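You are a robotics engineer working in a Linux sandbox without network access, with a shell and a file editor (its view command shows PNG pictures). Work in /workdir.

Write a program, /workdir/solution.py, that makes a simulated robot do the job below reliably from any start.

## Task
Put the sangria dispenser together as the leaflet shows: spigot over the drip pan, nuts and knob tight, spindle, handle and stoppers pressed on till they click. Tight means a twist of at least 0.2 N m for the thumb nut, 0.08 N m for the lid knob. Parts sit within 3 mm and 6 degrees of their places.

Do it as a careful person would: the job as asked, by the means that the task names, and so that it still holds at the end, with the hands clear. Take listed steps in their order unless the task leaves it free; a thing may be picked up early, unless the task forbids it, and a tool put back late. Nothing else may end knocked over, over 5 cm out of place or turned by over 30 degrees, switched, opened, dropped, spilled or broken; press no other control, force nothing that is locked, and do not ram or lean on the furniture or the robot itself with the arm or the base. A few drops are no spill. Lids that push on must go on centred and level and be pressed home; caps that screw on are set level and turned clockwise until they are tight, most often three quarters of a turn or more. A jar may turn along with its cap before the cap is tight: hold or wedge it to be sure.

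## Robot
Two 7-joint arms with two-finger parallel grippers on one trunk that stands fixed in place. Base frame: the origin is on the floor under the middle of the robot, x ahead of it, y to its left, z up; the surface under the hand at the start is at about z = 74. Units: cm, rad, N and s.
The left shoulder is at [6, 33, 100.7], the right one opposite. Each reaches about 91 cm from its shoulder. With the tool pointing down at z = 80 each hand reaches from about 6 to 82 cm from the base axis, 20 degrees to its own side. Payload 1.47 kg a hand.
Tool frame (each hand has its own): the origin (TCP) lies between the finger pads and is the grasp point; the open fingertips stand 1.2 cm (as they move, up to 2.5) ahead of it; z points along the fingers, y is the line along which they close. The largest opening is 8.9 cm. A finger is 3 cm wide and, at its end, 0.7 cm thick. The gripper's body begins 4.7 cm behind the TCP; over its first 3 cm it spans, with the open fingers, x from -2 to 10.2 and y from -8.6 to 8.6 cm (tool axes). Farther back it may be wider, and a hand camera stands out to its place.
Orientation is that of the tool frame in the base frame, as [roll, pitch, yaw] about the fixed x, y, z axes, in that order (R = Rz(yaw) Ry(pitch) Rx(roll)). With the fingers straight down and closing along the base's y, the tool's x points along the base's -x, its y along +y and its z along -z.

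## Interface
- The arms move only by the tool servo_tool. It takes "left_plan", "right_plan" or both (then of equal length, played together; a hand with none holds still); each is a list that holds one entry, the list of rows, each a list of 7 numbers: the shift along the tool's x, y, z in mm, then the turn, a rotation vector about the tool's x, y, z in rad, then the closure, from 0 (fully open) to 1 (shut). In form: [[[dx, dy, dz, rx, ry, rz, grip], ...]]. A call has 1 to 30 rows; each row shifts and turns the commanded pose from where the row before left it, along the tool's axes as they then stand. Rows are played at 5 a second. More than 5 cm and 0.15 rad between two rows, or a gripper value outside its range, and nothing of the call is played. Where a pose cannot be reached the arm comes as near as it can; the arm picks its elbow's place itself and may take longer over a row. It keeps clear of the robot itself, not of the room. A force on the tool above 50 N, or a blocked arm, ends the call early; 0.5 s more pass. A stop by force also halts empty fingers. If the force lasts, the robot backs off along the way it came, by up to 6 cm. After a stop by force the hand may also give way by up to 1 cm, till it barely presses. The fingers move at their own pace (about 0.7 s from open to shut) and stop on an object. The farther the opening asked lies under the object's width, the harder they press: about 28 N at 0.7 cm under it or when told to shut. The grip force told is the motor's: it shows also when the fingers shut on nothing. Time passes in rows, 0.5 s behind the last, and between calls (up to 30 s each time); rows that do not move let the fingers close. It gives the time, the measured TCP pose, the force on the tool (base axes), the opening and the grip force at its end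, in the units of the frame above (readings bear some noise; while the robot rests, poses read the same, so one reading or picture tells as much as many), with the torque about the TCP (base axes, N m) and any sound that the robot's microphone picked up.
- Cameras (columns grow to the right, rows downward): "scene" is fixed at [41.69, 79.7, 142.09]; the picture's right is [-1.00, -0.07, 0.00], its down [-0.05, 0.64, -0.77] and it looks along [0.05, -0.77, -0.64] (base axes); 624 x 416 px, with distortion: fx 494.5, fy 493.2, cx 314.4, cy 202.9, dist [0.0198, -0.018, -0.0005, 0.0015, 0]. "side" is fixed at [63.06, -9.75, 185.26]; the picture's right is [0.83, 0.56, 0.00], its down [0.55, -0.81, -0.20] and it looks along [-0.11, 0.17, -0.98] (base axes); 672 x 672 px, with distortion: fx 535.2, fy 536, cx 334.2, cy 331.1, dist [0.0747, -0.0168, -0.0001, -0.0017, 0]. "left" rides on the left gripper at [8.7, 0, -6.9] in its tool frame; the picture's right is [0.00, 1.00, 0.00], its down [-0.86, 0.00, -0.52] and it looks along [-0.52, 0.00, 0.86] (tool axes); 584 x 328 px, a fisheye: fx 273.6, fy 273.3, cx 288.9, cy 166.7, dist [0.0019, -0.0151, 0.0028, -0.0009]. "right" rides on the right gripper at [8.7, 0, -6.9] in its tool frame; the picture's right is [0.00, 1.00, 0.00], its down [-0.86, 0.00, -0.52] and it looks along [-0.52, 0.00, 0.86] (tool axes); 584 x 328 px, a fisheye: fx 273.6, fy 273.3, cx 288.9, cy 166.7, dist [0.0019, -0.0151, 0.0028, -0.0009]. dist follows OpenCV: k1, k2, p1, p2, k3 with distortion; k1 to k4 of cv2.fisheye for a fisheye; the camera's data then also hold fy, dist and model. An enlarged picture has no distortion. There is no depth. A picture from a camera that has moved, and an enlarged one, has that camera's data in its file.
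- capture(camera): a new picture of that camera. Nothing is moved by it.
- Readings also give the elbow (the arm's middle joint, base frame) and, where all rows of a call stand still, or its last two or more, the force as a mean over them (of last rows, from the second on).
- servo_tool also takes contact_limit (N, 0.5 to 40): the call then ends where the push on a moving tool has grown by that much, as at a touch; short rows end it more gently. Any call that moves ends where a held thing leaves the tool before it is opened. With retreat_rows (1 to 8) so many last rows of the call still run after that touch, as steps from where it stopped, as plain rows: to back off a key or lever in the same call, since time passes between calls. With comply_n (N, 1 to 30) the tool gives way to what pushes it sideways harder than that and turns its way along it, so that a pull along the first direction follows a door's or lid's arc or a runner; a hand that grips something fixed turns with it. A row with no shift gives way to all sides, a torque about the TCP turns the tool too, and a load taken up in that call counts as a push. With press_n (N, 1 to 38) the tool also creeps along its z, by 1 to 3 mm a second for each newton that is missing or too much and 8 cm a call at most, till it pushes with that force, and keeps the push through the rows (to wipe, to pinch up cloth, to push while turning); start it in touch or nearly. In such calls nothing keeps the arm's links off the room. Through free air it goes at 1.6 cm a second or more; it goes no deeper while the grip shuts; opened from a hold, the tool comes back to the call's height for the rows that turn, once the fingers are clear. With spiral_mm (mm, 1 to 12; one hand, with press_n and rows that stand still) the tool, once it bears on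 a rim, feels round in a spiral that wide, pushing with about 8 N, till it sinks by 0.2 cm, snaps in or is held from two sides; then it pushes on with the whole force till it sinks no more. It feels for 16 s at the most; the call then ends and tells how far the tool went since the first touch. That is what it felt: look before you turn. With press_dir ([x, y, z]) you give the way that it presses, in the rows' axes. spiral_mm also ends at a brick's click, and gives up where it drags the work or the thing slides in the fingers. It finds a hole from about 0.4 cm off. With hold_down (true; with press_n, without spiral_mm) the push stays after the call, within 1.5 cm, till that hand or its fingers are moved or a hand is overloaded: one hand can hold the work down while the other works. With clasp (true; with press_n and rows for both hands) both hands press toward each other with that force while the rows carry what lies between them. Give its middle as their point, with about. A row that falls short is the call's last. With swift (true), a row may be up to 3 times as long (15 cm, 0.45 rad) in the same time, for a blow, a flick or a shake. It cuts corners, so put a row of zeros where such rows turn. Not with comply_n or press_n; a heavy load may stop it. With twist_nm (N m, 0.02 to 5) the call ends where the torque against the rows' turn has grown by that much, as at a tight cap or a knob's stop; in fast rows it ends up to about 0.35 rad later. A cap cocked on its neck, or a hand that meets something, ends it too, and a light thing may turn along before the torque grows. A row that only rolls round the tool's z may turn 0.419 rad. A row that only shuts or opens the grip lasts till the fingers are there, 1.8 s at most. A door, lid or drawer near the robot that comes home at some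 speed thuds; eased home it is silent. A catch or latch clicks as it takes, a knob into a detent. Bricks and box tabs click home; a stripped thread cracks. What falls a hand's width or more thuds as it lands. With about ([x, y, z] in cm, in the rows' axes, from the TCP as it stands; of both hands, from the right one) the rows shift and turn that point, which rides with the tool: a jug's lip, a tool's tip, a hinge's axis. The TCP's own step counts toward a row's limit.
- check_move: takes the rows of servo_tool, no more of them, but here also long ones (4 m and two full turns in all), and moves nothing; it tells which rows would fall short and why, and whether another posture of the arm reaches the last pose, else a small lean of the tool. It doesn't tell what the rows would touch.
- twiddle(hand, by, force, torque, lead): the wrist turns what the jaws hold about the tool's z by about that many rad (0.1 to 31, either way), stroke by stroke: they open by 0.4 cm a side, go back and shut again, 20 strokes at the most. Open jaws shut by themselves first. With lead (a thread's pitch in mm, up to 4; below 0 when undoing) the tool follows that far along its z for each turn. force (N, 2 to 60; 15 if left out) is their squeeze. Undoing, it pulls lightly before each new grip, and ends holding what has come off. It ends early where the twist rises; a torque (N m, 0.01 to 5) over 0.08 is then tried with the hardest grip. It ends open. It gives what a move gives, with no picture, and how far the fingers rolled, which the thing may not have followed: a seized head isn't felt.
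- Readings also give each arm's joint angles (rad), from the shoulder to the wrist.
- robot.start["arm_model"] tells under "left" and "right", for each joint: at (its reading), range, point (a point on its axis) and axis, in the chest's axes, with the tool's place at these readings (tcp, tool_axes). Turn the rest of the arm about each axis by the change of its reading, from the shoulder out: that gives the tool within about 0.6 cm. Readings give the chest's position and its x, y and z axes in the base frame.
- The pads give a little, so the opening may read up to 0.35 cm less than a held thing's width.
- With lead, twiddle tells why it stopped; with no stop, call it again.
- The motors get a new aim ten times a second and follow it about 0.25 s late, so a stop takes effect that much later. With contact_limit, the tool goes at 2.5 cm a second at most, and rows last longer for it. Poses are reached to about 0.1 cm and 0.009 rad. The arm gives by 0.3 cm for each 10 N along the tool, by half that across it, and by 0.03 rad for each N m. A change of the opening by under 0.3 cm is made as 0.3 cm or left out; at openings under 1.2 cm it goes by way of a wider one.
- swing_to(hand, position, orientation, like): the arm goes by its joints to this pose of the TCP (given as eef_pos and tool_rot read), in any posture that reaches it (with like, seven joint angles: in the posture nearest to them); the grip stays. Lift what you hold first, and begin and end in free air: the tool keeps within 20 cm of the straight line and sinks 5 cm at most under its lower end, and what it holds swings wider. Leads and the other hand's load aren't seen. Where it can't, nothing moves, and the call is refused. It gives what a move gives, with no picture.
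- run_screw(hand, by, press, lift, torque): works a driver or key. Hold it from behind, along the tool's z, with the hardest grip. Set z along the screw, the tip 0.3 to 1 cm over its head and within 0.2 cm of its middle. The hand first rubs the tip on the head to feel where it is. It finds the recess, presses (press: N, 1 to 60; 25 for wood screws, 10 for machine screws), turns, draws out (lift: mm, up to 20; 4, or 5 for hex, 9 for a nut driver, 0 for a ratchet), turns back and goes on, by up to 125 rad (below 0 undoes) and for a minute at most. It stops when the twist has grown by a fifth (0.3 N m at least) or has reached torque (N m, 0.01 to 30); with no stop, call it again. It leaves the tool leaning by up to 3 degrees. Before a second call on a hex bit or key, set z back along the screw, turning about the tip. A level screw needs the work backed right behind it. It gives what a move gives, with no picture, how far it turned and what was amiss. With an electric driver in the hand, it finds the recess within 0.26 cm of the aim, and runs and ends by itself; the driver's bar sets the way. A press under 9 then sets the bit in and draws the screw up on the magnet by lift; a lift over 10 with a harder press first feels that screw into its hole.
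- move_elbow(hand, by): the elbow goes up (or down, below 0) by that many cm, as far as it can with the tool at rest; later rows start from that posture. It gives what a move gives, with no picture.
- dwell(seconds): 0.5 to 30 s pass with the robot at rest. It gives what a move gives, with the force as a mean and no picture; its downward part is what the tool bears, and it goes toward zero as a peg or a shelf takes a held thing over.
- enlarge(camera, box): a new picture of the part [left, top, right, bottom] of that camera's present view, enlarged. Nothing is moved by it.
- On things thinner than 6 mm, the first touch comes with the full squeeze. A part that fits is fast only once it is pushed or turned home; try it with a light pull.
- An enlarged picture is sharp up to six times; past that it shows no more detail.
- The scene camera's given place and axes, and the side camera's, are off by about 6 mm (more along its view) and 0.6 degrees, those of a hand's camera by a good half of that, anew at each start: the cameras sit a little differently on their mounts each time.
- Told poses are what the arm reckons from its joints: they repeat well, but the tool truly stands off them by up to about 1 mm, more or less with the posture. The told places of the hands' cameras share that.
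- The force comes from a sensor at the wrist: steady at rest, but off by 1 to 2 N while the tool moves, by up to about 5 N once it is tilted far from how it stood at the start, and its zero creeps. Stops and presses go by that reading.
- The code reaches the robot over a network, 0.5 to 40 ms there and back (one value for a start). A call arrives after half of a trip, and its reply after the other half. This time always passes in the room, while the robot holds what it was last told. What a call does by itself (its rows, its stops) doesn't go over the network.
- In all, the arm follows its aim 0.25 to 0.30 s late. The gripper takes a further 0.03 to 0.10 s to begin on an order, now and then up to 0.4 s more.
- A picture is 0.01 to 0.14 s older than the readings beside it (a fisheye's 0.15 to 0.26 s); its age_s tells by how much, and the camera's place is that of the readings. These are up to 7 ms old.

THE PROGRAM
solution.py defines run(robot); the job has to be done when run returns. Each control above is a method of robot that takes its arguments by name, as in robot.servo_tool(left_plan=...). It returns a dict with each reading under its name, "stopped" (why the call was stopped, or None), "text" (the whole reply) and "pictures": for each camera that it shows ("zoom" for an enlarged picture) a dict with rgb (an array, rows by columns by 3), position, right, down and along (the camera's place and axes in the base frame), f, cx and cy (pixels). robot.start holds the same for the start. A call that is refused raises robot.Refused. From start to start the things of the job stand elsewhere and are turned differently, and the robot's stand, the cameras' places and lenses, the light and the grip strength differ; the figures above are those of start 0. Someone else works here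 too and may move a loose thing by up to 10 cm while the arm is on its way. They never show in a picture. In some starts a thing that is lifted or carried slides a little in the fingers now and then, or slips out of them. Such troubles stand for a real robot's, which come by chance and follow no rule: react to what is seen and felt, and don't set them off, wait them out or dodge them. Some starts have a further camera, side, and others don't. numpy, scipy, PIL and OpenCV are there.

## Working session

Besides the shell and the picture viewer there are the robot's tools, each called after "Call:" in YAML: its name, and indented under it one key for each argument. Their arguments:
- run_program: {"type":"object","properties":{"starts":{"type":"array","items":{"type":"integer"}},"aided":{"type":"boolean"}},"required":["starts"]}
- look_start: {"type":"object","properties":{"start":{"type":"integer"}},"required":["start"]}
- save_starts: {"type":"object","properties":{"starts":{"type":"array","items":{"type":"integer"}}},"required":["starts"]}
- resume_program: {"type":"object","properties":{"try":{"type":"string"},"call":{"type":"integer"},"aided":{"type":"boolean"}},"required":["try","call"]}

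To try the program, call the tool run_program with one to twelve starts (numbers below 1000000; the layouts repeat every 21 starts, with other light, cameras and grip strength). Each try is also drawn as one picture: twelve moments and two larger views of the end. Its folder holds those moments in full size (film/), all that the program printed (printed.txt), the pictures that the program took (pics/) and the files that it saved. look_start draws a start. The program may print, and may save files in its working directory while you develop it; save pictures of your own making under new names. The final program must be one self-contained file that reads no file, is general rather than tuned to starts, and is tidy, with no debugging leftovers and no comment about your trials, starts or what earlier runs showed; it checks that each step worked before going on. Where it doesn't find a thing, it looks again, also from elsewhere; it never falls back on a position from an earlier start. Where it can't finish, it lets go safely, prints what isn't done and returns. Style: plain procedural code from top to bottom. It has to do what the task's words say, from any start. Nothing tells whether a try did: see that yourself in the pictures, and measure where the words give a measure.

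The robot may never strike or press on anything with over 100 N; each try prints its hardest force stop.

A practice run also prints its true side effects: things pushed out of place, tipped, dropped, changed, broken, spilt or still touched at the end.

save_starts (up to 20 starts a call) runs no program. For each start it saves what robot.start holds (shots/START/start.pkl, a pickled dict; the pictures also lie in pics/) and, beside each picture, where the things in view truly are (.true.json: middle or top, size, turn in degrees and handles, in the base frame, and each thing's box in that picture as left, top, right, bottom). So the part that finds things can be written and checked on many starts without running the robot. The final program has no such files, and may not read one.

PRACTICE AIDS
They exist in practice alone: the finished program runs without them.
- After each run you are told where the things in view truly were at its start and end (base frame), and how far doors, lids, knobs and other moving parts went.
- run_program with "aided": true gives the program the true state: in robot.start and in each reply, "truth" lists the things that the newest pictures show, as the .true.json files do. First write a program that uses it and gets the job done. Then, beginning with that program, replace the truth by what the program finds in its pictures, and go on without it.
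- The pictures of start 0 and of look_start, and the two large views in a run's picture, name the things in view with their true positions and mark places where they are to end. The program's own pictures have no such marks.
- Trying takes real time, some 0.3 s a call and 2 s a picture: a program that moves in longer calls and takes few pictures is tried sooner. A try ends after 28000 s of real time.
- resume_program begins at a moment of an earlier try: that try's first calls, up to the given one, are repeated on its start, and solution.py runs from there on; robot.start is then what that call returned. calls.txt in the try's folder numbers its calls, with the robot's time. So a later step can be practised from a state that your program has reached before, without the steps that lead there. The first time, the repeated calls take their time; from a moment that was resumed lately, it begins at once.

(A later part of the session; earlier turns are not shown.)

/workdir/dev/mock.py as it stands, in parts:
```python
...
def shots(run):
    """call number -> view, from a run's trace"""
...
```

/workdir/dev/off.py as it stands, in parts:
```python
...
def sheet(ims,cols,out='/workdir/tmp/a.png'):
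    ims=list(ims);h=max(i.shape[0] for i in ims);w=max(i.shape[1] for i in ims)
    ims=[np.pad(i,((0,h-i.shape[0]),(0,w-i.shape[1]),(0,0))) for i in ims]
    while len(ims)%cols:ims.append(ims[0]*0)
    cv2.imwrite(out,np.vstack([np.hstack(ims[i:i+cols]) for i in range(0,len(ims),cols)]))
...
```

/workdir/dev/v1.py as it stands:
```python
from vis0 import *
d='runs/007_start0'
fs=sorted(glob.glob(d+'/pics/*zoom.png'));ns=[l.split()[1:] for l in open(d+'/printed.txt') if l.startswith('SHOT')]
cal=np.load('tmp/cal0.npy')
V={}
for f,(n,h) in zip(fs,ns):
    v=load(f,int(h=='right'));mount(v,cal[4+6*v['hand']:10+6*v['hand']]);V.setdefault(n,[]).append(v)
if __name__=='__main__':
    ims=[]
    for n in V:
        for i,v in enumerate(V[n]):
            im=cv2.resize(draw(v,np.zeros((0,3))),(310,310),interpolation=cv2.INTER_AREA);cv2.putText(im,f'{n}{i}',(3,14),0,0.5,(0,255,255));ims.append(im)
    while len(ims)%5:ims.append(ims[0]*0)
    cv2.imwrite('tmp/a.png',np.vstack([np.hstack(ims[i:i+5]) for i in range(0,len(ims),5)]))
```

```bash
cd /workdir && cat tmp/p.sh tmp/v1.py tmp/r1.py dev/off.py; grep -n "" runs/021_start26/log.txt | sed -n '/STEP 3/,/STEP 5/p' | cut -c1-170 | head -90
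```

```text
p () 
{ 
    awk -v s="$2" '$1==s&&$2=="JOB"{f=1;print;next} f&&($2=="JOB"||$2=="STEP"){exit} f' runs/021_start$1/log.txt | sed -E 's/([0-9]\.[0-9]{2})[0-9]/\1/g; s/ +/ /g' | awk '$2=="sink"{sub(/\] \[.*/,"]");$1="";$2="";$3="";printf "%s",$0;s=1;next}{if(s)print "";s=0;print}' | cut -c1-${3:-420}
}
exec(open('dev/mock.py').read())
run=sys.argv[1];sh=shots(run)
ims=[]
for c in map(int,sys.argv[3:]):
    k=max(k for k in sh if k<=c);im=cv2.imread(sh[k][0]);im=(255*(im/255.)**0.7).astype(np.uint8);S=int(sys.argv[2]);im=cv2.resize(im,(S,S),interpolation=cv2.INTER_AREA)
    cv2.putText(im,str(k),(5,20),0,0.6,(0,255,255),2);ims.append(im)
sheet(ims,min(len(ims),1200//S))
exec(open('dev/mock.py').read())
def blame(hand,q):
    oa=whole_arm(other(hand), reading(other(hand), "joint angles"));T=links(hand,q)[1];w=reading(hand,'width')
    sets=dict(fing=placed_balls(T,finger_balls(w)),body=placed_balls(T,body_balls(w)),arm=arm_balls(hand,q),load=placed_balls(T,load_balls(hand)))
    r=[]
    for k,b in sets.items():
        if not len(b): continue
        r+=[(float(gap(b[None],solids_of([p]))[0]),k,p['kind']) for p in known_parts(*carried(hand))]+[(float(gap(b[None],[s])[0]),k,'room%d'%i) for i,s in enumerate(state['room'])]+[(float(gap_between(b[None],oa)[0]),k,'other')]
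    r.sort();return '%.2f %s %s'%r[0]
def show(hand,a,b,n=9):
    for q in np.linspace(a,b,n): print('    ',links(hand,q)[1][:3,3].round(0),blame(hand,q))
if __name__=='__main__':
  for n,c,i in ((24,498,9),(26,796,11)):
    restore(f'runs/021_start{n}/t{c}.pkl',n);hand='right';held=state[hand]['held'];part=held['part']
    goal=state['steps'][i] if n==26 else new_goal('nut',None,frame((38.415,24.205,74)),lift=3.0)
    job=cheapest(placing(hand,part,[dict(pose=inverse(held['pose']),width=held['width'])],goal));s=reading(hand,'joint angles');g=job['above']
    print(n,s,g,route(hand,g) is not None)
    raising = np.array([0, -1, 0, 0, 0, 1, 0])
    print('  start up');show(hand,s,s+.5*raising,6);print('  goal up');show(hand,g,g+.5*raising,6)
  restore('runs/021_start28/t631.pkl',28);hand='right';s=reading(hand,'joint angles');print(s,blame(hand,s));show(hand,s,s+.5*raising,4);show(hand,s,state[hand]['home'],8)
import pickle,time,glob,json,os,sys
import numpy as np
np.set_printoptions(precision=3,suppress=True,linewidth=200)
for f in sorted(glob.glob('/workdir/src/[a-y]_*.py')): exec(compile(open(f).read(),f,'exec'),globals())
def truth(n):
    out={}
    for f in glob.glob(f'/workdir/shots/{n%21}/pics/*.true.json'):
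        for t in json.load(open(f))['things']: out[(t['name'],*t['centre'])]=t
    return list(out.values())
def loadv(f,hand=None,w=8.87):
    j=json.load(open(f[:-3]+'json'));j['rgb']=cv2.imread(f)[...,::-1].copy()
    v=make_view(hand or ('left' if j['position'][1]>0 else 'right'),j);v['name']=f;v['blinds']=finger_solids(v['told']@inverse(CAMERA),w);v['raw']=j['rgb'];v['known']=np.zeros(j['rgb'].shape[:2],'f4');return v
def init(n): read_arms(pickle.load(open(f'/workdir/shots/{n%21}/start.pkl','rb')))
def overlay(v,parts,scale=1,box=None,others=None,gamma=0.75):
    im=(255*(v['raw'][...,::-1]/255.)**gamma).astype(np.uint8);o=np.zeros(2)
    if box is not None: im=im[box[1]:box[3],box[0]:box[2]];o=np.array(box[:2])
    im=cv2.resize(im,None,fx=scale,fy=scale,interpolation=cv2.INTER_CUBIC if scale>1 else cv2.INTER_AREA)
    for p in parts:
        X,_=shown_edges([p],v,[q for q in (parts if others is None else others) if q is not p])
        if len(X):
            for u in (project(v,X)-o+0.5)*scale-0.5: cv2.circle(im,tuple(np.round(u).astype(int).tolist()),1 if scale>=1 else 0,(0,255,0),-1)
    return im
def sheet(ims,cols,out='/workdir/tmp/a.png'):
    ims=list(ims);h=max(i.shape[0] for i in ims);w=max(i.shape[1] for i in ims)
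    ims=[np.pad(i,((0,h-i.shape[0]),(0,w-i.shape[1]),(0,0))) for i in ims]
    while len(ims)%cols:ims.append(ims[0]*0)
    cv2.imwrite(out,np.vstack([np.hstack(ims[i:i+cols]) for i in range(0,len(ims),cols)]))
def yawof(T): return np.arctan2(T[1,0],T[0,0])
def ortho(views,z=0,area=(10,110,-62,62),pitch=0.2):
    g=np.dstack(np.meshgrid(np.arange(area[1],area[0],-pitch),np.arange(area[3],area[2],-pitch),indexing='ij'));t=0;c=0
    for v in views:
        px=project(v,np.dstack([g,np.full(g.shape[:2],74.+z)]));w=in_picture(v,px)[...,None];t=t+sample(v['rgb'],px)*w;c=c+w
    return (t/np.maximum(c,1))[...,::-1].astype(np.uint8).copy()
88:408/221 STEP 3 leg cpu 108 11:06:11
89:408/221 JOB leg -> base right cost 0.744 tilt 0.000 lean 0.000 [42.381  0.381 74.   ] [ 42.615 -19.336  75.8  ]
90:421/227 refit leg 0.660 True [-0.209 -0.202  0.   ] [-0. -0.  0.]
91:429/231 take leg right False 2.58 2.600 [-0.035  0.047 -0.065]
92:435/236 refit leg 0.720 True [ 0.051 -0.002 -0.126] [0. 0. 0.]
93:435/236 refit leg 0.790 False [-0.001  0.019  0.007] [0.004 0.001 0.002]
94:435/236 slid [ 0.007  0.025 -0.123] sight [-0.566 -0.224 -0.793]
95:435/237 refit base 0.860 True [-0.105 -0.012  0.   ] [ 0.    -0.     0.004]
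96:444/243 sink leg [-0.141  0.051  8.718] [-0.5  0.3 -2.3]
97:445/244 sink leg [-0.086  0.035  8.728] [-1.4  0.9 -1.8]
98:446/245 sink leg [-0.07   0.022  8.658] [-1.1  0.5 -2.3]
99:448/246 sink leg [-0.08   0.032  8.568] [-1.2  0.2 -2.4]
100:449/247 sink leg [-0.108  0.021  8.438] [-3.   1.1 -2.2]
101:450/248 sink leg [-0.106  0.035  8.408] [-2.2  0.3 -1. ]
102:451/249 sink leg [-0.106  0.015  8.248] [-2.4  1.3 -3.1]
103:452/250 sink leg [-0.116  0.017  8.238] [-4.5  0.7  0.8]
104:456/253 refit leg 0.710 True [-0.112 -0.111 -0.118] [-0.  0.  0.]
105:456/253 refit leg 0.730 False [-0.03  -0.022  0.01 ] [-0.004  0.004  0.002]
106:456/253 slid [ 0.002 -0.034  0.082] sight [-0.567 -0.225 -0.793]
107:456/254 refit base 0.870 True [ 0.009 -0.027  0.   ] [ 0. -0. -0.]
108:464/259 sink leg [-0.155  0.002  8.47 ] [-1.   0.  -2.8]
109:466/260 sink leg [-0.116  0.008  8.44 ] [-1.3 -0.2 -1.5]
110:467/261 sink leg [-0.132  0.012  8.419] [-1.9 -0.6 -0.9]
111:468/262 sink leg [-0.132  0.012  8.379] [-1.7 -0.6 -0.6]
112:469/263 sink leg [-0.132  0.012  8.339] [-1.9 -0.7 -0.2]
113:470/264 sink leg [-0.11   0.012  8.19 ] [-3.  -0.4 -2.2]
114:471/265 sink leg [-0.12   0.012  8.1  ] [-1.8 -0.6 -1.6]
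115:473/266 sink leg [-0.116  0.016  8.069] [-4.7 -1.4  1.6]
116:476/269 refit leg 0.700 True [-0.183 -0.062 -0.212] [-0.  0.  0.]
117:476/269 refit leg 0.710 False [ 0.005 -0.008  0.032] [-0.006  0.003  0.001]
118:476/269 slid [-0.005  0.013  0.001] sight [-0.571 -0.223 -0.79 ]
119:476/270 refit base 0.880 True [-0.012  0.015  0.   ] [ 0.  0. -0.]
120:483/273 sink leg [-0.108 -0.014  8.17 ] [-2.8 -0.4 -0.6]
121:484/274 sink leg [-0.128 -0.014  8.1  ] [-3.1  0.2 -0.8]
122:486/275 sink leg [-0.128  0.016  8.02 ] [-3.7 -0.6  1.3]
123:487/276 sink leg [-0.118 -0.014  7.93 ] [-2.9  0.6 -1.2]
124:488/277 sink leg [-0.144 -0.008  7.82 ] [-3.1  0.5 -1.5]
125:489/278 sink leg [-0.118 -0.012  7.76 ] [-2.8  1.1 -1.3]
126:490/279 sink leg [-0.128  0.008  7.6  ] [-2.9  0.9 -2.2]
127:492/280 sink leg [-0.105  0.008  7.51 ] [-1.9 -0.2 -2. ]
128:494/281 TROUBLE the leg does not go into its place
129:498/285 refit leg 0.750 True [-0.127 -0.141 -0.207] [-0. -0.  0.]
130:498/285 refit leg 0.710 False [ 0.005 -0.014  0.003] [-0.005 -0.002  0.001]
131:498/285 slid [-0.017  0.001  0.085] sight [-0.436 -0.443 -0.784]
132:505/291 sink leg [0.    0.057 0.035] [0.2 0.  0.5]
133:507/293 JOB leg -> base right cost 0.745 tilt 0.000 lean 0.002 [42.172  0.236 74.035] [ 42.533 -19.367  75.8  ]
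134:514/297 refit leg 0.630 True [-0.042 -0.132 -0.   ] [-0. -0. -0.]
135:522/303 take leg right False 2.47 2.600 [-0.021  0.051  0.011]
136:529/308 refit leg 0.630 True [ 0.02  -0.029 -0.133] [ 0.  0. -0.]
137:529/308 refit leg 0.800 True [0.017 0.032 0.049] [ 0.014 -0.009 -0.   ]
138:529/308 slid [ 0.033 -0.088  0.012] sight [-0.579 -0.229 -0.783]
139:529/309 refit base 0.870 True [ 0.015 -0.007  0.   ] [ 0.    -0.     0.001]
140:542/313 sink leg [-0.184 -0.02   0.048] [ 0.4 -0.2  0.3]
141:545/318 refit base 0.870 True [-0.022  0.045 -0.   ] [-0.    -0.    -0.001]
142:545/318 refit leg 0.580 True [-0.    -0.     0.084] [ 0. -0. -0.]
143:545/318 check leg 0.580 0.084 0.000
144:545/318 STEP 4 leg cpu 118 11:10:20
145:545/318 JOB leg -> base left cost 0.730 tilt 0.000 lean 0.000 [56.005 24.684 74.   ] [41.221 -6.194 75.8  ]
146:555/323 refit leg 0.690 True [-0.098 -0.086 -0.   ] [ 0. -0. -0.]
147:564/329 take leg left False 2.51 2.600 [-0.029 -0.005  0.015]
148:571/334 refit leg 0.790 True [-0.031  0.13  -0.275] [-0.  0. -0.]
149:571/334 refit leg 0.830 False [ 0.009 -0.028  0.125] [ 0.006  0.008 -0.   ]
150:571/334 slid [ 0.047  0.018 -0.103] sight [-0.36   0.501 -0.787]
151:571/335 refit base 0.790 True [ 0.174 -0.007  0.   ] [ 0.    -0.    -0.002]
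152:586/342 sink leg [-0.017  0.034 -0.172] [-0.2 -0.3  0.3]
153:589/347 refit base 0.850 True [ 0.001 -0.033  0.   ] [ 0.    -0.    -0.001]
154:589/347 refit leg 0.470 True [ 0.     0.    -0.064] [-0.  0. -0.]
155:589/347 check leg 0.470 -0.064 0.000
156:589/347 STEP 5 shelf cpu 121 11:11:42
```

```bash
cd /workdir && awk '$1>=238 && $1<=252' runs/021_start26/trace.txt | cut -c1-420; awk '$1>=309 && $1<=314' runs/021_start26/trace.txt | cut -c1-420
```

```text
238 435.9 servo r 1  e[42.54, -19.42, 99.5] t[3.138, 0.0, 0.356] w[-0.1, 0.1, 0.0] t[-0.02, -0.01, -0.01] w2.51 | 
239 437.5 servo r 5 {'contact_limit': 6} e[42.48, -19.37, 97.81] t[-3.133, -0.003, 0.356] w[-0.4, -0.1, -0.1] t[0.02, -0.06, -0.01] w2.51 | 
240 438.3 servo r 1  e[42.48, -19.5, 97.65] t[-3.133, -0.003, 0.356] w[0.1, -0.1, 0.0] t[0.02, 0.01, -0.01] w2.51 | 
241 439.1 servo r 1  e[42.54, -19.42, 97.82] t[-3.133, -0.003, 0.356] w[0.0, 0.0, -0.1] t[0.0, 0.01, 0.0] w2.51 | 
242 439.8 servo r 1  e[42.49, -19.51, 97.77] t[-3.133, -0.003, 0.356] w[-0.2, -0.3, -0.1] t[0.05, -0.03, -0.01] w2.51 | 
243 444.1 servo r 30 {'contact_limit': 6} e[42.43, -19.44, 93.39] t[-3.129, 0.002, 0.356] w[-0.5, 0.3, -2.3] t[0.01, -0.03, -0.01] w2.51 | stopped in row 19 (right hand): the force on the tool changed by as much as was asked; the commanded pose now lies on the row's line, as far along as 
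244 445.3 servo r 24 {'contact_limit': 6} e[42.43, -19.41, 93.4] t[-3.136, -0.002, 0.358] w[-1.4, 0.9, -1.8] t[0.14, 0.09, -0.01] w2.47 | stopped in row 3 (right hand): the force on the tool changed by as much as was asked; the commanded pose now lies on the row's line, as far along as t
245 446.5 servo r 24 {'contact_limit': 6} e[42.43, -19.43, 93.33] t[-3.136, -0.004, 0.356] w[-1.1, 0.5, -2.3] t[0.1, 0.02, -0.01] w2.47 | stopped in row 3 (right hand): the force on the tool changed by as much as was asked; the commanded pose now lies on the row's line, as far along as t
246 447.7 servo r 26 {'contact_limit': 6} e[42.42, -19.42, 93.24] t[-3.136, -0.004, 0.356] w[-1.2, 0.2, -2.4] t[0.09, 0.02, -0.01] w2.47 | stopped in row 3 (right hand): the force on the tool changed by as much as was asked; the commanded pose now lies on the row's line, as far along as t
247 448.9 servo r 25 {'contact_limit': 6} e[42.42, -19.43, 93.11] t[-3.135, -0.001, 0.358] w[-3.0, 1.1, -2.2] t[0.15, 0.06, -0.01] w2.47 | stopped in row 3 (right hand): the force on the tool changed by as much as was asked; the commanded pose now lies on the row's line, as far along as t
248 450.0 servo r 24 {'contact_limit': 6} e[42.41, -19.41, 93.08] t[-3.136, -0.002, 0.356] w[-2.2, 0.3, -1.0] t[0.05, 0.04, -0.01] w2.47 | stopped in row 3 (right hand): the force on the tool changed by as much as was asked; the commanded pose now lies on the row's line, as far along as t
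249 451.2 servo r 24 {'contact_limit': 6} e[42.41, -19.43, 92.92] t[-3.136, -0.002, 0.358] w[-2.4, 1.3, -3.1] t[0.11, 0.01, -0.01] w2.47 | stopped in row 3 (right hand): the force on the tool changed by as much as was asked; the commanded pose now lies on the row's line, as far along as t
250 452.4 servo r 23 {'contact_limit': 6} e[42.42, -19.43, 92.91] t[-3.135, 0.0, 0.358] w[-4.5, 0.7, 0.8] t[0.06, 0.11, -0.01] w2.47 | stopped in row 3 (right hand): the force on the tool changed by as much as was asked; the commanded pose now lies on the row's line, as far along as t
251 455.0 servo r 9  e[42.58, -19.43, 99.44] t[3.14, -0.005, 0.356] w[-0.1, -0.3, -0.4] t[0.03, -0.03, -0.01] w2.47 | 
252 456.0 dwell 
309 528.9 enlar r 0 {'box': [191, 0, 389, 198]} e[42.53, -19.33, 99.34] t[-3.14, 0.005, 0.361] w[0.1, -0.2, -0.2] t[0.02, 0.01, -0.01] w2.47 | 
310 530.8 servo r 1  e[42.55, -19.35, 99.21] t[3.134, 0.0, 0.361] w[0.2, -0.3, -0.1] t[0.04, 0.02, -0.01] w2.47 | 
311 532.4 servo r 5 {'contact_limit': 6} e[42.46, -19.3, 97.56] t[3.131, 0.009, 0.37] w[0.2, -0.1, -0.1] t[0.01, 0.02, -0.01] w2.47 | 
312 539.0 servo r 30 {'contact_limit': 6} e[42.31, -19.3, 86.73] t[3.131, 0.005, 0.37] w[0.2, -0.9, 0.7] t[-0.03, 0.03, -0.02] w2.47 | 
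313 541.6 servo r 12 {'contact_limit': 6} e[42.3, -19.3, 84.51] t[3.131, 0.007, 0.37] w[0.4, -0.2, 0.3] t[0.0, -0.01, -0.01] w2.47 | stopped in row 11 (right hand): the force on the tool changed by as much as was asked; the commanded pose now lies on the row's line, as far along as 
314 542.6 servo r 1  e[42.3, -19.3, 84.5] t[3.131, 0.007, 0.37] w[0.0, -0.2, 0.2] t[0.03, -0.01, -0.01] w3.38 | 
```

```bash
cd /workdir && grep -H "TROUBLE" runs/021_start*/log.txt | sed 's/runs.021_start//; s/.log.txt//' | cut -c1-120; cat tmp/j1.py
```

```text
21:298/163 TROUBLE the leg does not go into its place
21:318/180 TROUBLE the leg does not go into its place
21:334/196 TROUBLE the leg does not go into its place
21:350/212 TROUBLE the leg does not go into its place
21:366/228 TROUBLE the leg does not go into its place
22:1100/674 TROUBLE the spindle is not where it was
23:438/268 TROUBLE the fingers missed the nut
23:1049/660 TROUBLE the pan slipped out of the fingers
23:1099/708 TROUBLE the fingers missed the pan
24:290/161 TROUBLE the leg slipped out of the fingers
24:522/313 TROUBLE the fingers missed the nut
24:829/498 TROUBLE the right arm has no clear way
24:855/515 TROUBLE the right arm has no clear way
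24:880/531 TROUBLE the right arm has no clear way
24:908/550 TROUBLE the right arm has no clear way
24:935/567 TROUBLE the right arm has no clear way
26:494/281 TROUBLE the leg does not go into its place
26:1112/663 TROUBLE the grate slipped out of the fingers
26:1145/684 TROUBLE the grate slipped out of the fingers
26:1305/796 TROUBLE the right arm has no clear way
26:1333/822 TROUBLE the fingers missed the pan
26:1367/845 TROUBLE the right arm has no clear way
26:1398/865 TROUBLE the right arm has no clear way
26:1429/887 TROUBLE the right arm has no clear way
27:363/219 TROUBLE the fingers missed the nut
27:1490/914 TROUBLE the lid slipped out of the fingers
28:1003/623 TROUBLE the pan slipped out of the fingers
28:1012/631 TROUBLE the right arm has no clear way
28:1015/634 TROUBLE the right arm has no clear way
28:1017/637 TROUBLE the right arm has no clear way
28:1019/640 TROUBLE the right arm has no clear way
29:1088/702 TROUBLE the spindle does not go into its place
30:636/388 TROUBLE the fingers missed the nut
import sys,re,numpy as np
def arr(s): return [np.array(x.split(),float) for x in re.findall(r'\[([^\[\],]*)\]',s)]
def jobs(run):
    J=[];cur=None
    for l in open(run+'/log.txt'):
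        t=l.split()
        if len(t)<2: continue
        if t[1]=='JOB': cur=dict(kind=l.split('JOB ')[1].split(' ->')[0],to=l.split('-> ')[1].split(' cost')[0],call=t[0],slid=[],sinks=[],tr=[],chk=[],lean=float(l.split('lean ')[1].split()[0]));J.append(cur)
        elif cur is None: pass
        elif t[1]=='slid': cur['slid'].append(arr(l)[0])
        elif t[1]=='sink': cur['sinks'].append(arr(l)[0])
        elif t[1]=='TROUBLE': cur['tr'].append(' '.join(t[2:])[4:40])
        elif t[1]=='check': cur['chk'].append(' '.join(t[-3:]))
    return J
if __name__=='__main__':
  for n in sys.argv[2:]:
    J=jobs(f'runs/{sys.argv[1]}_start{n}');print('==',n,len(J),'jobs')
    for j in J:
        odd=j['tr'] or len(j['sinks'])>2 or any(abs(s[2])>0.25 or np.hypot(*s[:2])>0.2 for s in j['slid']) or len(j['chk'])>1
        if odd: print(' ',j['call'],j['kind'],'->',j['to'],'ln',j['lean'],'slid',[np.round(s,2).tolist() for s in j['slid'][:2]],'sinks',len(j['sinks']),np.round(j['sinks'][-1],2).tolist() if j['sinks'] else '',j['chk'],j['tr'][:1])
```

```bash
cd /workdir && grep -H " slid " runs/021_start*/log.txt | sed 's/runs.021_start//; s/.log.txt//; s/\[/ /g; s/\]/ /g' | awk '{ if ($5<-0.3 || $5>0.3 || $3>0.25 || $3<-0.25 || $4>0.25|| $4<-0.25) print}' | cut -c1-120; grep -c " slid " runs/021_start*/log.txt | tr '\n' ' '
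```

```text
21:373/236 slid  -0.068 -0.015  0.632  sight  -0.682  0.02  -0.731 
23:157/76 slid   0.028 -0.047  0.317  sight   0.365 -0.364 -0.857 
26:236/125 slid   0.026 -0.119  0.655  sight  -0.493 -0.5   -0.711 
26:283/138 slid   0.099 -0.034 -0.303  sight  -0.405 -0.523 -0.75  
26:1221/733 slid  -0.015 -0.052 -0.345  sight   0.908  0.017 -0.419 
26:1432/890 slid  -0.142  0.029  0.371  sight   0.031  0.843 -0.537 
27:812/501 slid   0.087 -0.014 -0.48   sight  -0.484 -0.482 -0.73  
28:360/217 slid  -0.053 -0.116 -0.343  sight  -0.427  0.43  -0.795 
runs/021_start21/log.txt:20 runs/021_start22/log.txt:24 runs/021_start23/log.txt:27 runs/021_start24/log.txt:14 runs/021_start25/log.txt:0 runs/021_start26/log.txt:25 runs/021_start27/log.txt:24 runs/021_start28/log.txt:13 runs/021_start29/log.txt:25 runs/021_start30/log.txt:27 
```

```bash
cd /workdir && for x in 23:660 24:161 26:663 26:684 27:914 28:623; do n=${x%:*}; c=${x#*:}; echo "== $x"; awk -v c=$c '$1>=c-3 && $1<=c' runs/021_start$n/trace.txt | cut -c1-260; grep -A4 "/$c TROUBLE" runs/021_start$n/log.txt | cut -c1-220; done
```

```text
== 23:660
657 1036.8 servo l 5 {'contact_limit': 4} e[61.68, 32.95, 77.88] t[-3.141, 0.25, 0.789] w[0.0, -0.2, 2.5] t[-0.03, 0.08, -0.04] w4.72 | 
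658 1042.4 servo l 1  e[61.76, 32.89, 77.98] t[3.133, 0.248, 0.784] w[0.7, -0.8, 4.9] t[0.02, 0.14, -0.04] w3.92 | 
659 1044.5 servo l 4 {'contact_limit': 12} e[61.63, 32.9, 81.68] t[3.136, 0.248, 0.785] w[0.4, 0.0, -1.2] t[-0.01, 0.08, -0.01] w3.92 | 
660 1049.1 swing l 0  e[23.96, 11.13, 114.01] t[-3.044, -0.016, -2.882] w[0.4, -0.6, -0.4] t[0.07, 0.07, -0.01] w0.0 | 
1049/660 TROUBLE the pan slipped out of the fingers
1082/692 confirm pan [63.569 31.252] 2 [([63.5, 31.1], [-0.0, -0.0], 0.52, 0.63), ([62.0, 32.4], [0.0, 0.0], 0.35, 0.47), ([64.4, 30.2], [0.0, 0.0], 0.34, 0.49)]
1082/692 JOB pan -> base left cost 1.292 tilt 0.000 lean 0.250 [63.5   31.083 74.   ] [46.269 -4.501 75.2  ]
1086/696 refit pan 0.520 True [ 0.007 -0.204  0.   ] [-0.    -0.    -0.003]
1086/696 refit grate 0.570 True [0.325 0.336 0.   ] [-0.     0.    -0.005]
== 24:161
158 284.8 servo l 7 {'contact_limit': 4} e[72.54, 42.74, 84.09] t[-3.141, 0.002, 0.787] w[0.4, 0.7, -0.2] t[-0.1, 0.06, 0.01] w4.59 | 
159 286.3 servo l 5 {'contact_limit': 4} e[72.54, 42.72, 82.73] t[-3.141, 0.002, 0.787] w[0.4, 0.3, 0.0] t[-0.04, 0.05, 0.01] w4.59 | 
160 287.5 servo l 1  e[72.54, 42.72, 82.76] t[-3.141, 0.002, 0.787] w[0.2, 0.3, 0.0] t[-0.04, 0.02, 0.01] w2.58 | 
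161 289.9 servo l 4 {'contact_limit': 12} e[72.54, 42.7, 86.72] t[-3.141, 0.002, 0.787] w[0.6, 0.5, 0.1] t[-0.08, 0.09, 0.01] w0.0 | stopped in row 4 (left hand): the held thing left the tool; the commanded pose is now the measured one
290/161 TROUBLE the leg slipped out of the fingers
305/173 confirm leg [72.563 42.835] 2 [([72.5, 42.9], [0.0, -0.0], 0.6, 0.58), ([73.0, 39.6], [-0.1, 1.0], 0.14, 0.23), ([71.9, 50.2], [0.1, -1.0], 0.13, 0.22)]
305/173 JOB leg -> base left cost 0.803 tilt 0.000 lean 0.000 [72.525 42.892 74.   ] [37.74  11.977 75.8  ]
313/177 refit leg 0.650 True [-0.056 -0.103  0.   ] [-0. -0. -0.]
319/180 take leg left False 2.48 2.600 [-0.005 -0.036 -0.005]
== 26:663
660 1107.3 servo r 8 {'contact_limit': 4} e[47.45, -31.05, 78.18] t[-3.135, 0.351, -1.531] w[-0.2, -0.6, 0.0] t[0.1, -0.05, -0.01] w6.84 | 
661 1108.8 servo r 5 {'contact_limit': 4} e[47.48, -30.56, 76.91] t[-3.135, 0.351, -1.531] w[0.1, -0.7, -0.1] t[0.12, 0.0, 0.0] w6.84 | 
662 1110.6 servo r 1  e[47.5, -30.57, 76.94] t[-3.131, 0.351, -1.531] w[0.1, -0.5, 0.1] t[0.08, -0.04, 0.0] w4.79 | 
663 1112.0 servo r 4 {'contact_limit': 12} e[47.46, -30.58, 79.42] t[-3.131, 0.351, -1.531] w[-0.5, -0.5, -0.4] t[0.11, -0.07, -0.03] w0.68 | stopped in row 3 (right hand): the held thing left the tool; the commanded pose is now the measured one
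1112/663 TROUBLE the grate slipped out of the fingers
1126/675 confirm grate [ 47.517 -30.529] 2 [([47.5, -30.8], [-0.0, -0.0], 0.65, 0.65), ([47.5, -29.7], [0.0, -0.0], 0.6, 0.61), ([47.6, -33.0], [0.0, 0.0], 0.54, 0.55)]
1126/675 JOB grate -> None right cost 3.137 tilt 0.000 lean 0.350 [ 47.529 -30.767  74.   ] [44.843  8.789 74.   ]
1133/679 refit grate 0.730 True [ 0.079  0.047 -0.   ] [-0.    -0.     0.002]
1141/682 take grate right False 4.79 4.800 [ 0.004 -0.085 -0.122]
== 26:684
681 1138.9 servo r 5 {'contact_limit': 4} e[47.7, -30.62, 77.02] t[-3.14, 0.349, -1.541] w[-0.2, -0.4, -0.1] t[0.08, -0.04, -0.01] w6.8 | 
682 1140.7 servo r 1  e[47.69, -30.61, 77.03] t[3.142, 0.349, -1.543] w[-0.2, -0.5, 2.9] t[-0.02, 0.05, -0.02] w4.79 | 
683 1142.8 servo r 4 {'contact_limit': 12} e[47.66, -30.64, 81.0] t[-3.14, 0.349, -1.543] w[-0.1, -0.5, -1.2] t[0.12, -0.03, -0.01] w4.79 | 
684 1144.7 swing r 0  e[41.75, -25.41, 98.72] t[-3.03, 0.464, -1.314] w[-0.1, -0.9, -0.3] t[0.15, -0.02, 0.0] w0.0 | heard: thud stopped (right hand): the held thing left the tool; the commanded pose is now the measured one
1145/684 TROUBLE the grate slipped out of the fingers
1160/696 confirm grate [ 51.318 -27.198] 2 [([51.3, -27.2], [0.0, -0.0], 0.6, 0.61), ([52.3, -27.6], [-0.0, 0.0], 0.51, 0.59), ([49.2, -26.4], [-0.0, -0.0], 0.49, 0.5)]
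1160/696 JOB basket -> None right cost 2.774 tilt 0.000 lean 0.000 [ 57.823 -30.213  74.   ] [44.443 12.389 74.   ]
1174/700 refit basket 0.620 True [-0.052  0.268 -0.   ] [-0. -0.  0.]
1180/703 take basket right False 4.41 4.400 [-0.051 -0.005 -0.006]
== 27:914
911 1485.7 servo r 1  e[77.57, -13.75, 79.97] t[-3.138, -0.156, 0.26] w[0.4, -0.5, 0.6] t[0.08, 0.06, 0.0] w2.8 | 
912 1487.2 servo r 5 {'contact_limit': 4} e[77.79, -13.61, 78.6] t[-3.138, -0.156, 0.26] w[0.3, -0.2, 0.6] t[0.04, 0.06, 0.01] w2.8 | 
913 1488.4 servo r 1  e[77.79, -13.62, 78.59] t[-3.14, -0.156, 0.26] w[0.1, -0.5, 0.4] t[0.04, 0.04, 0.0] w0.77 | 
914 1489.8 servo r 5 {'contact_limit': 12} e[77.84, -13.61, 81.0] t[-3.14, -0.157, 0.26] w[0.3, -0.7, 0.6] t[0.11, 0.04, 0.0] w0.0 | stopped in row 4 (right hand): the held thing left the tool; the commanded pose is now the measured one
1490/914 TROUBLE the lid slipped out of the fingers
1506/926 confirm lid [ 77.663 -13.908] 2 [([77.7, -13.9], [0.0, 0.0], 0.73, 0.73)]
1506/926 JOB lid -> None right cost 1.245 tilt 0.000 lean 0.160 [ 77.708 -13.872  74.   ] [43.206 25.356 74.   ]
1514/930 refit lid 0.830 True [ 0.095  0.04  -0.   ] [ 0. -0. -0.]
1522/936 take lid right False 0.77 0.800 [-0.022  0.013 -0.009]
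== 28:623
620 993.3 servo r 1  e[38.73, -18.79, 79.06] t[-3.141, 0.251, -0.63] w[0.4, -0.2, 0.1] t[0.04, 0.08, -0.02] w4.76 | 
621 995.0 servo r 5 {'contact_limit': 4} e[38.5, -18.6, 77.89] t[-3.141, 0.251, -0.628] w[0.2, -0.2, 0.6] t[0.06, 0.09, -0.01] w4.76 | stopped in row 5 (right hand): the force on the tool changed by as much as was asked; the commanded pose now lies on the row'
622 1000.6 servo r 1  e[38.55, -18.63, 78.01] t[-3.136, 0.251, -0.628] w[0.5, -0.2, 2.7] t[0.09, 0.05, -0.05] w3.93 | 
623 1002.8 servo r 5 {'contact_limit': 12} e[38.49, -18.63, 81.85] t[-3.138, 0.251, -0.628] w[0.4, -0.2, -0.3] t[0.05, 0.1, -0.02] w0.56 | 
1003/623 TROUBLE the pan slipped out of the fingers
1012/631 TROUBLE the right arm has no clear way
1015/634 TROUBLE the right arm has no clear way
1017/637 TROUBLE the right arm has no clear way
1019/640 TROUBLE the right arm has no clear way
```

```bash
cd /workdir && grep -n "JOB pan\|JOB grate\|JOB jar" runs/021_start29/log.txt | cut -c1-150; . tmp/p.sh; s=$(grep "JOB pan -> base" runs/021_start29/log.txt | head -1 | cut -d' ' -f1); p 29 $s 600; grep -H "check pan\|check grate" runs/021_start*/log.txt | sed 's/runs.021_start//; s/.log.txt//'
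```

```text
165:872/535 JOB grate -> pan right cost 0.969 tilt 0.000 lean 0.000 [ 51.711 -24.425  74.   ] [ 37.786 -20.745  74.2  ]
177:902/557 JOB pan -> base right cost 1.392 tilt 0.000 lean 0.250 [ 37.881 -20.85   74.   ] [46.58  -2.916 75.2  ]
193:950/590 JOB jar -> base left cost 0.546 tilt 0.000 lean 0.000 [69.848 16.84  74.   ] [58.425 -3.344 85.9  ]
902/557 JOB pan -> base right cost 1.39 tilt 0.00 lean 0.25 [ 37.88 -20.85 74. ] [46.58 -2.91 75.2 ]
907/561 refit pan 0.61 True [ 0.12 -0.06 0. ] [ 0. 0. -0.]
907/561 refit grate 0.63 True [-0.14 0.31 0. ] [ 0. -0. -0.]
914/566 caught [ 0.01 0.02 -0.93]
918/570 caught [ 0.00 0.23 -0.90]
927/575 take pan right False 3.92 3.85 [ 0.00 -0.21 -0.15]
933/579 refit pan 0.60 True [-0.28 0.01 0.16] [0. 0. 0.]
933/579 refit pan 0.62 False [ 0.46 -0.01 -0.31] [-0.00 -0.07 0.00]
933/579 slid [-0.03 -0.08 -0.06] sight [ 0.75 -0.27 -0.59]
933/580 refit base 0.72 True [ 0.00 -0.08 0. ] [ 0. -0. 0.00]
   [0.10 0.03 0.56]   [ 0.3 -0.34 0.04]
950/590 refit base 0.67 True [ 0.04 0.00 -0. ] [ 0. -0. -0.00]
950/590 refit pan 0.48 True [-0. -0. -0.11] [-0. 0. 0.04]
950/590 check pan 0.48 -0.11 0.04
22:987/605 check grate 0.610 -0.061 0.004
22:1048/636 check pan 0.520 -0.022 0.018
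23:1026/651 check grate 0.600 -0.154 0.004
23:1163/744 check pan 0.580 0.301 0.054
26:1282/782 check grate 0.490 -0.043 0.004
27:954/596 check grate 0.580 0.299 0.011
27:1007/625 check pan 0.680 -0.017 0.002
28:978/611 check grate 0.640 0.288 0.000
29:902/557 check grate 0.560 -0.081 0.005
29:950/590 check pan 0.480 -0.113 0.041
30:998/637 check grate 0.720 -0.060 0.004
30:1088/675 check pan 0.520 -0.057 0.018
```

```bash
cd /workdir && export OMP_NUM_THREADS=1 OPENBLAS_NUM_THREADS=1 && awk '$1>=580 && $1<=590' runs/021_start29/trace.txt | cut -c1-330; python tmp/v1.py runs/021_start29 400 561 579 580 589 590 602
```

```text
580 932.8 enlar r 0 {'box': [79, 1, 379, 301]} e[46.81, 0.38, 81.78] t[3.138, 0.25, 3.112] w[0.4, -0.3, -0.7] t[0.08, 0.04, -0.01] w3.92 | 
581 934.5 servo r 1  e[46.42, 0.34, 82.04] t[-3.136, 0.253, 3.114] w[0.4, -0.1, -1.0] t[0.05, 0.03, -0.02] w3.92 | 
582 936.1 servo r 5 {'contact_limit': 5.0} e[46.47, 0.35, 80.29] t[-3.138, 0.251, 3.123] w[0.3, 0.2, -0.9] t[0.02, 0.02, -0.02] w3.92 | 
583 938.5 servo r 13 {'contact_limit': 5.0} e[46.53, 0.39, 79.67] t[-3.137, 0.251, 3.123] w[0.5, 0.2, 0.4] t[-0.02, 0.06, -0.01] w3.92 | stopped in row 9 (right hand): the force on the tool changed by as much as was asked; the commanded pose now lies on the row's line, as far along as t
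584 945.3 servo r 3 {'spiral_mm': 4, 'press_n': 8, 'press_dir': [0.24837274781277788, 0.004448725007197006, 0.9686543175920606]} e[46.76, -0.01, 79.16] t[-3.138, 0.253, 3.11] w[-0.1, -0.2, 1.9] t[-0.04, 0.03, 0.0] w3.92 | the right tool went since the first touch: [0.19, -0.43, -0.5] stopped in row 3 (right hand): it sank and be
585 946.8 servo r 5 {'contact_limit': 5.0} e[46.76, 0.01, 79.16] t[-3.138, 0.253, 3.11] w[0.2, 0.2, 1.2] t[-0.08, 0.05, -0.03] w3.92 | stopped in row 5 (right hand): the force on the tool changed by as much as was asked; the commanded pose now lies on the row's line, as far along as t
586 947.8 servo r 1  e[46.75, 0.06, 79.12] t[-3.14, 0.253, 3.11] w[0.4, 1.8, -0.2] t[0.06, 0.05, -0.02] w4.8 | 
587 948.9 servo r 3  e[44.72, 0.08, 86.82] t[-3.138, 0.253, 3.11] w[0.4, -0.1, 0.0] t[0.02, 0.05, -0.02] w4.84 | 
588 950.0 dwell 
589 950.0 enlar r 0 {'box': [145, 37, 341, 233]} e[44.8, 0.09, 86.88] t[-3.138, 0.253, 3.11] w[0.6, -0.1, 0.6] t[0.03, 0.09, -0.02] w4.84 | 
590 950.0 enlar r 0 {'box': [98, 0, 396, 298]} e[44.8, 0.09, 86.88] t[-3.138, 0.253, 3.11] w[0.6, -0.1, 0.6] t[0.03, 0.09, -0.02] w4.84 | 
```

View /workdir/tmp/a.png

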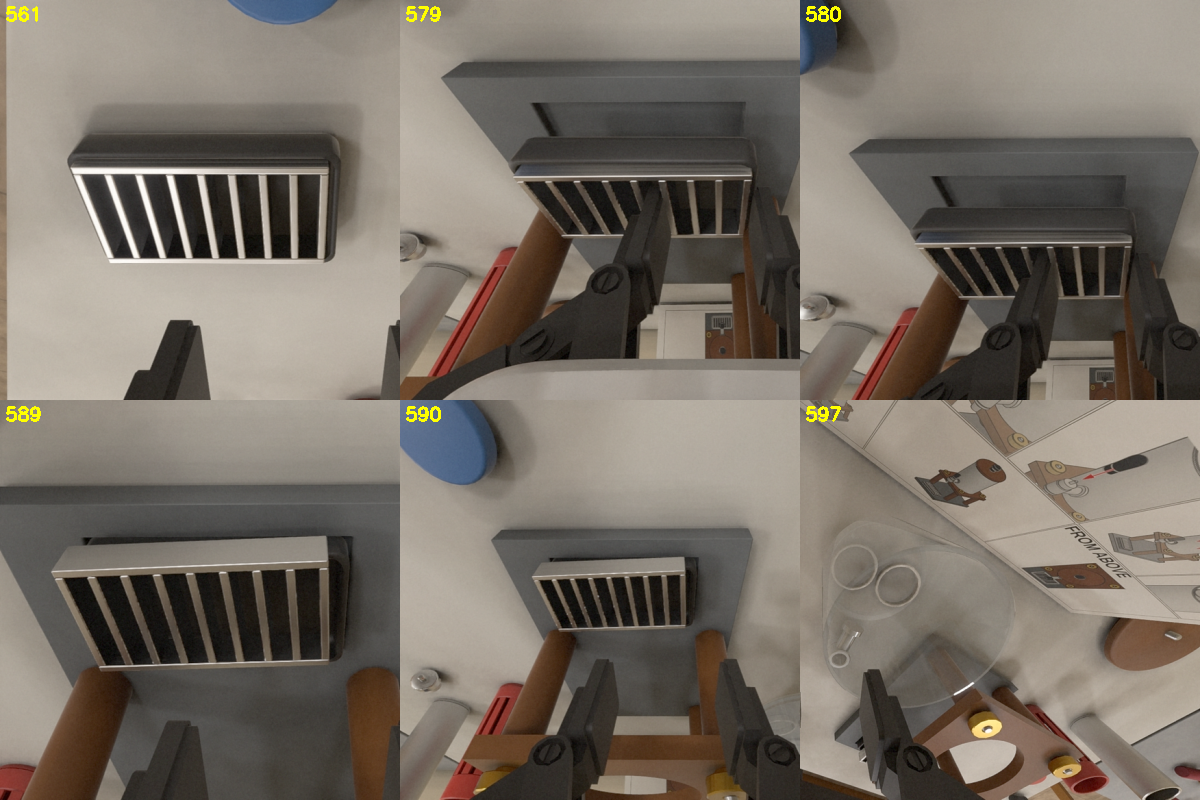

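```bash
cd /workdir && export OMP_NUM_THREADS=1 OPENBLAS_NUM_THREADS=1 && grep "spindle" runs/021_start25/log.txt | cut -c1-260; echo; grep -B3 -A3 "TROUBLE the spindle" runs/021_start22/log.txt | cut -c1-260;  grep "confirm spindle" runs/021_start*/log.txt | grep -v start25 | sed 's/runs.021_start//; s/.log.txt//'| cut -c1-240; grep "confirm spindle" runs/015_start4/log.txt | cut -c1-240; grep -H "refit spindle\|take spindle" runs/021_start*/log.txt | sed 's/runs.021_start//; s/.log.txt//'| cut -c1-110 | grep -B1 take
```

```text
67/42 found spindle [([72.5, -37.0], 0.35, 0.62), ([71.3, -40.5], 0.34, 0.6), ([73.2, -38.6], 0.32, 0.59)]
137/64 confirm spindle [ 72.482 -37.037] 2 [([72.3, -37.4], [0.1, -1.0], 0.26, 0.34), ([74.0, -39.1], [-0.9, 0.4], 0.26, 0.33), ([74.4, -37.4], [-0.7, -0.7], 0.25, 0.3)]
143/70 confirm spindle [ 71.267 -40.49 ] 2 [([73.7, -39.3], [-0.9, 0.3], 0.26, 0.38), ([73.2, -36.9], [-0.3, -0.9], 0.26, 0.33), ([73.4, -37.8], [-0.5, -0.9], 0.25, 0.33)]
<run_path>.Trouble: the spindle is not to be found

1090/669 STEP 13 spindle cpu 121 11:33:48
1090/669 JOB spindle -> jar left cost 1.181 tilt 0.000 lean 0.750 [ 46.752 -21.73   74.72 ] [45.567  5.159 88.5  ]
1100/674 refit spindle 0.230 False [ 0.21   0.164 -0.   ] [-0.   -0.   -0.05]
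1100/674 TROUBLE the spindle is not where it was
1120/688 confirm spindle [ 46.865 -22.198] 2 [([46.9, -22.2], [-1.0, -0.2], 0.39, 0.61), ([45.7, -22.1], [0.0, -0.0], 0.26, 0.27), ([44.5, -20.1], [0.5, -0.8], 0.2, 0.25)]
1120/688 JOB spindle -> jar left cost 1.248 tilt 0.000 lean 0.600 [ 46.858 -22.207  74.72 ] [45.567  5.159 88.5  ]
1132/695 refit spindle 0.500 True [ 0.044 -0.047  0.   ] [-0.    -0.     0.006]
21:127/57 confirm spindle [ 52.865 -14.528] 2 [([52.8, -14.6], [-0.5, -0.8], 0.38, 0.58), ([53.3, -15.3], [-0.9, 0.3], 0.23, 0.26), ([52.7, -14.6], [-0.4, -0.9], 0.23, 0.37)]
22:157/77 confirm spindle [39.092  0.694] 2 [([39.2, 0.3], [0.1, -1.0], 0.37, 0.58), ([38.7, -0.4], [1.0, 0.1], 0.2, 0.2), ([41.3, -0.3], [-1.0, -0.0], 0.2, 0.19)]
22:1120/688 confirm spindle [ 46.865 -22.198] 2 [([46.9, -22.2], [-1.0, -0.2], 0.39, 0.61), ([45.7, -22.1], [0.0, -0.0], 0.26, 0.27), ([44.5, -20.1], [0.5, -0.8], 0.2, 0.25)]
23:132/63 confirm spindle [46.659  1.796] 2 [([47.4, 2.8], [-0.9, 0.3], 0.36, 0.56), ([47.2, 5.1], [-0.3, -0.9], 0.26, 0.34), ([47.0, 6.8], [-0.2, -1.0], 0.25, 0.31)]
24:124/61 confirm spindle [ 59.549 -25.471] 2 [([56.0, -26.3], [0.8, -0.6], 0.26, 0.5), ([56.2, -27.8], [0.6, 0.8], 0.21, 0.24), ([59.0, -24.2], [-0.5, -0.9], 0.2, 0.26)]
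24:135/69 confirm spindle [ 56.077 -28.804] 2 [([56.3, -26.3], [0.8, -0.6], 0.35, 0.58), ([58.8, -26.0], [-0.8, -0.5], 0.25, 0.3), ([55.9, -28.4], [0.7, 0.7], 0.24, 0.29)]
26:144/68 confirm spindle [ 77.545 -16.94 ] 2 [([77.6, -16.8], [-1.0, 0.1], 0.33, 0.48), ([77.6, -14.8], [-0.4, -0.9], 0.22, 0.29), ([77.1, -17.3], [-0.1, 1.0], 0.21, 0.27)]
27:136/68 confirm spindle [38.988 -2.965] 2 [([39.0, -3.0], [0.1, 1.0], 0.38, 0.63), ([38.7, -0.7], [0.9, -0.3], 0.21, 0.25), ([41.2, -1.7], [-0.9, 0.3], 0.2, 0.29)]
28:118/56 confirm spindle [75.98  -1.891] 2 [([77.2, -2.9], [-0.7, -0.6], 0.33, 0.54), ([77.7, -5.1], [-0.9, 0.3], 0.2, 0.29), ([76.8, -6.6], [-0.5, 0.8], 0.2, 0.29)]
29:171/91 confirm spindle [ 60.783 -28.088] 2 [([60.9, -28.1], [-1.0, 0.1], 0.27, 0.38), ([59.8, -26.7], [-0.2, -0.9], 0.25, 0.31), ([58.1, -29.5], [0.3, 0.9], 0.21, 0.29)]
30:130/61 confirm spindle [ 49.474 -24.653] 2 [([49.9, -23.6], [0.5, -0.8], 0.33, 0.52), ([49.5, -25.1], [0.6, 0.7], 0.23, 0.26), ([52.0, -23.6], [-0.9, -0.3], 0.22, 0.24)]
138/64 confirm spindle [ 72.341 -37.257] 2 [([73.2, -40.2], [-0.9, 0.4], np.float64(0.19), 0.51), ([72.3, -37.6], [-0.1, -1.0], np.float64(0.21), 0.3), ([73.5, -39.6], [-0.9, 0.3], np.float64(0.18), 0.34)]
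22:198/103 refit spindle 0.630 True [-0.068  0.015 -0.   ] [0.    0.    0.025]
22:205/107 take spindle left False 2.37 2.400 [ 0.053  0.012 -0.013]
--
22:1132/695 refit spindle 0.500 True [ 0.044 -0.047  0.   ] [-0.    -0.     0.006]
22:1138/698 take spindle left False 2.37 2.400 [ 0.013 -0.041  0.002]
--
23:176/89 refit spindle 0.680 True [ 0.077  0.135 -0.   ] [-0.     0.     0.016]
23:184/95 take spindle right False 2.35 2.400 [-0.043  0.022  0.022]
--
23:1208/780 refit spindle 0.770 True [-0.034 -0.019 -0.   ] [-0.    -0.     0.008]
23:1215/784 take spindle right False 2.35 2.400 [-0.001 -0.056 -0.006]
--
26:300/152 refit spindle 0.500 True [-0.066 -0.015  0.   ] [-0.    -0.    -0.024]
26:307/157 take spindle right False 2.36 2.400 [-0.014  0.087  0.08 ]
--
27:1057/660 refit spindle 0.700 True [ 0.16 -0.11  0.  ] [ 0.     0.    -0.005]
27:1066/666 take spindle right False 2.37 2.400 [-0.05   0.007  0.039]
--
28:229/129 refit spindle 0.630 True [ 0.174 -0.086  0.   ] [-0.     0.     0.027]
28:238/135 take spindle right False 2.36 2.400 [-0.01  -0.072  0.016]
--
29:993/623 refit spindle 0.360 True [-0.018  0.006 -0.   ] [-0.    -0.    -0.014]
29:1000/628 take spindle left False 2.48 2.400 [-0.015  0.056 -0.075]
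--
29:1110/716 refit spindle 0.380 True [-0.094 -0.029 -0.   ] [-0.    -0.     0.031]
29:1116/719 take spindle left False 2.48 2.400 [-0.038  0.031 -0.069]
--
30:1136/713 refit spindle 0.590 True [ 0.069 -0.061  0.   ] [ 0.    -0.     0.006]
30:1142/716 take spindle right False 2.38 2.400 [-0.092 -0.009  0.031]
```

```bash
cd /workdir && export OMP_NUM_THREADS=1 OPENBLAS_NUM_THREADS=1 && cat > tmp/v2.py <<'EOF'
exec(open('dev/mock.py').read())
# v2.py size run:call ...
S=int(sys.argv[1]);ims=[]
for a in sys.argv[2:]:
    r,n,c=a.split(':');sh=shots(f'runs/{r}_start{n}');ks=sorted(k for k in sh if k<=int(c.rstrip('-')));k=ks[-1-c.count('-')]
    im=cv2.imread(sh[k][0]);im=(255*(im/255.)**0.7).astype(np.uint8);im=cv2.resize(im,(S,S),interpolation=cv2.INTER_AREA)
    cv2.putText(im,f'{n}:{k}',(5,20),0,0.6,(0,255,255),2);ims.append(im)
sheet(ims,min(len(ims),1200//S))
EOF
python tmp/v2.py 400 021:25:64- 021:25:64 021:25:70 021:29:91- 021:29:91 021:29:623
```

```text
(no output)
```

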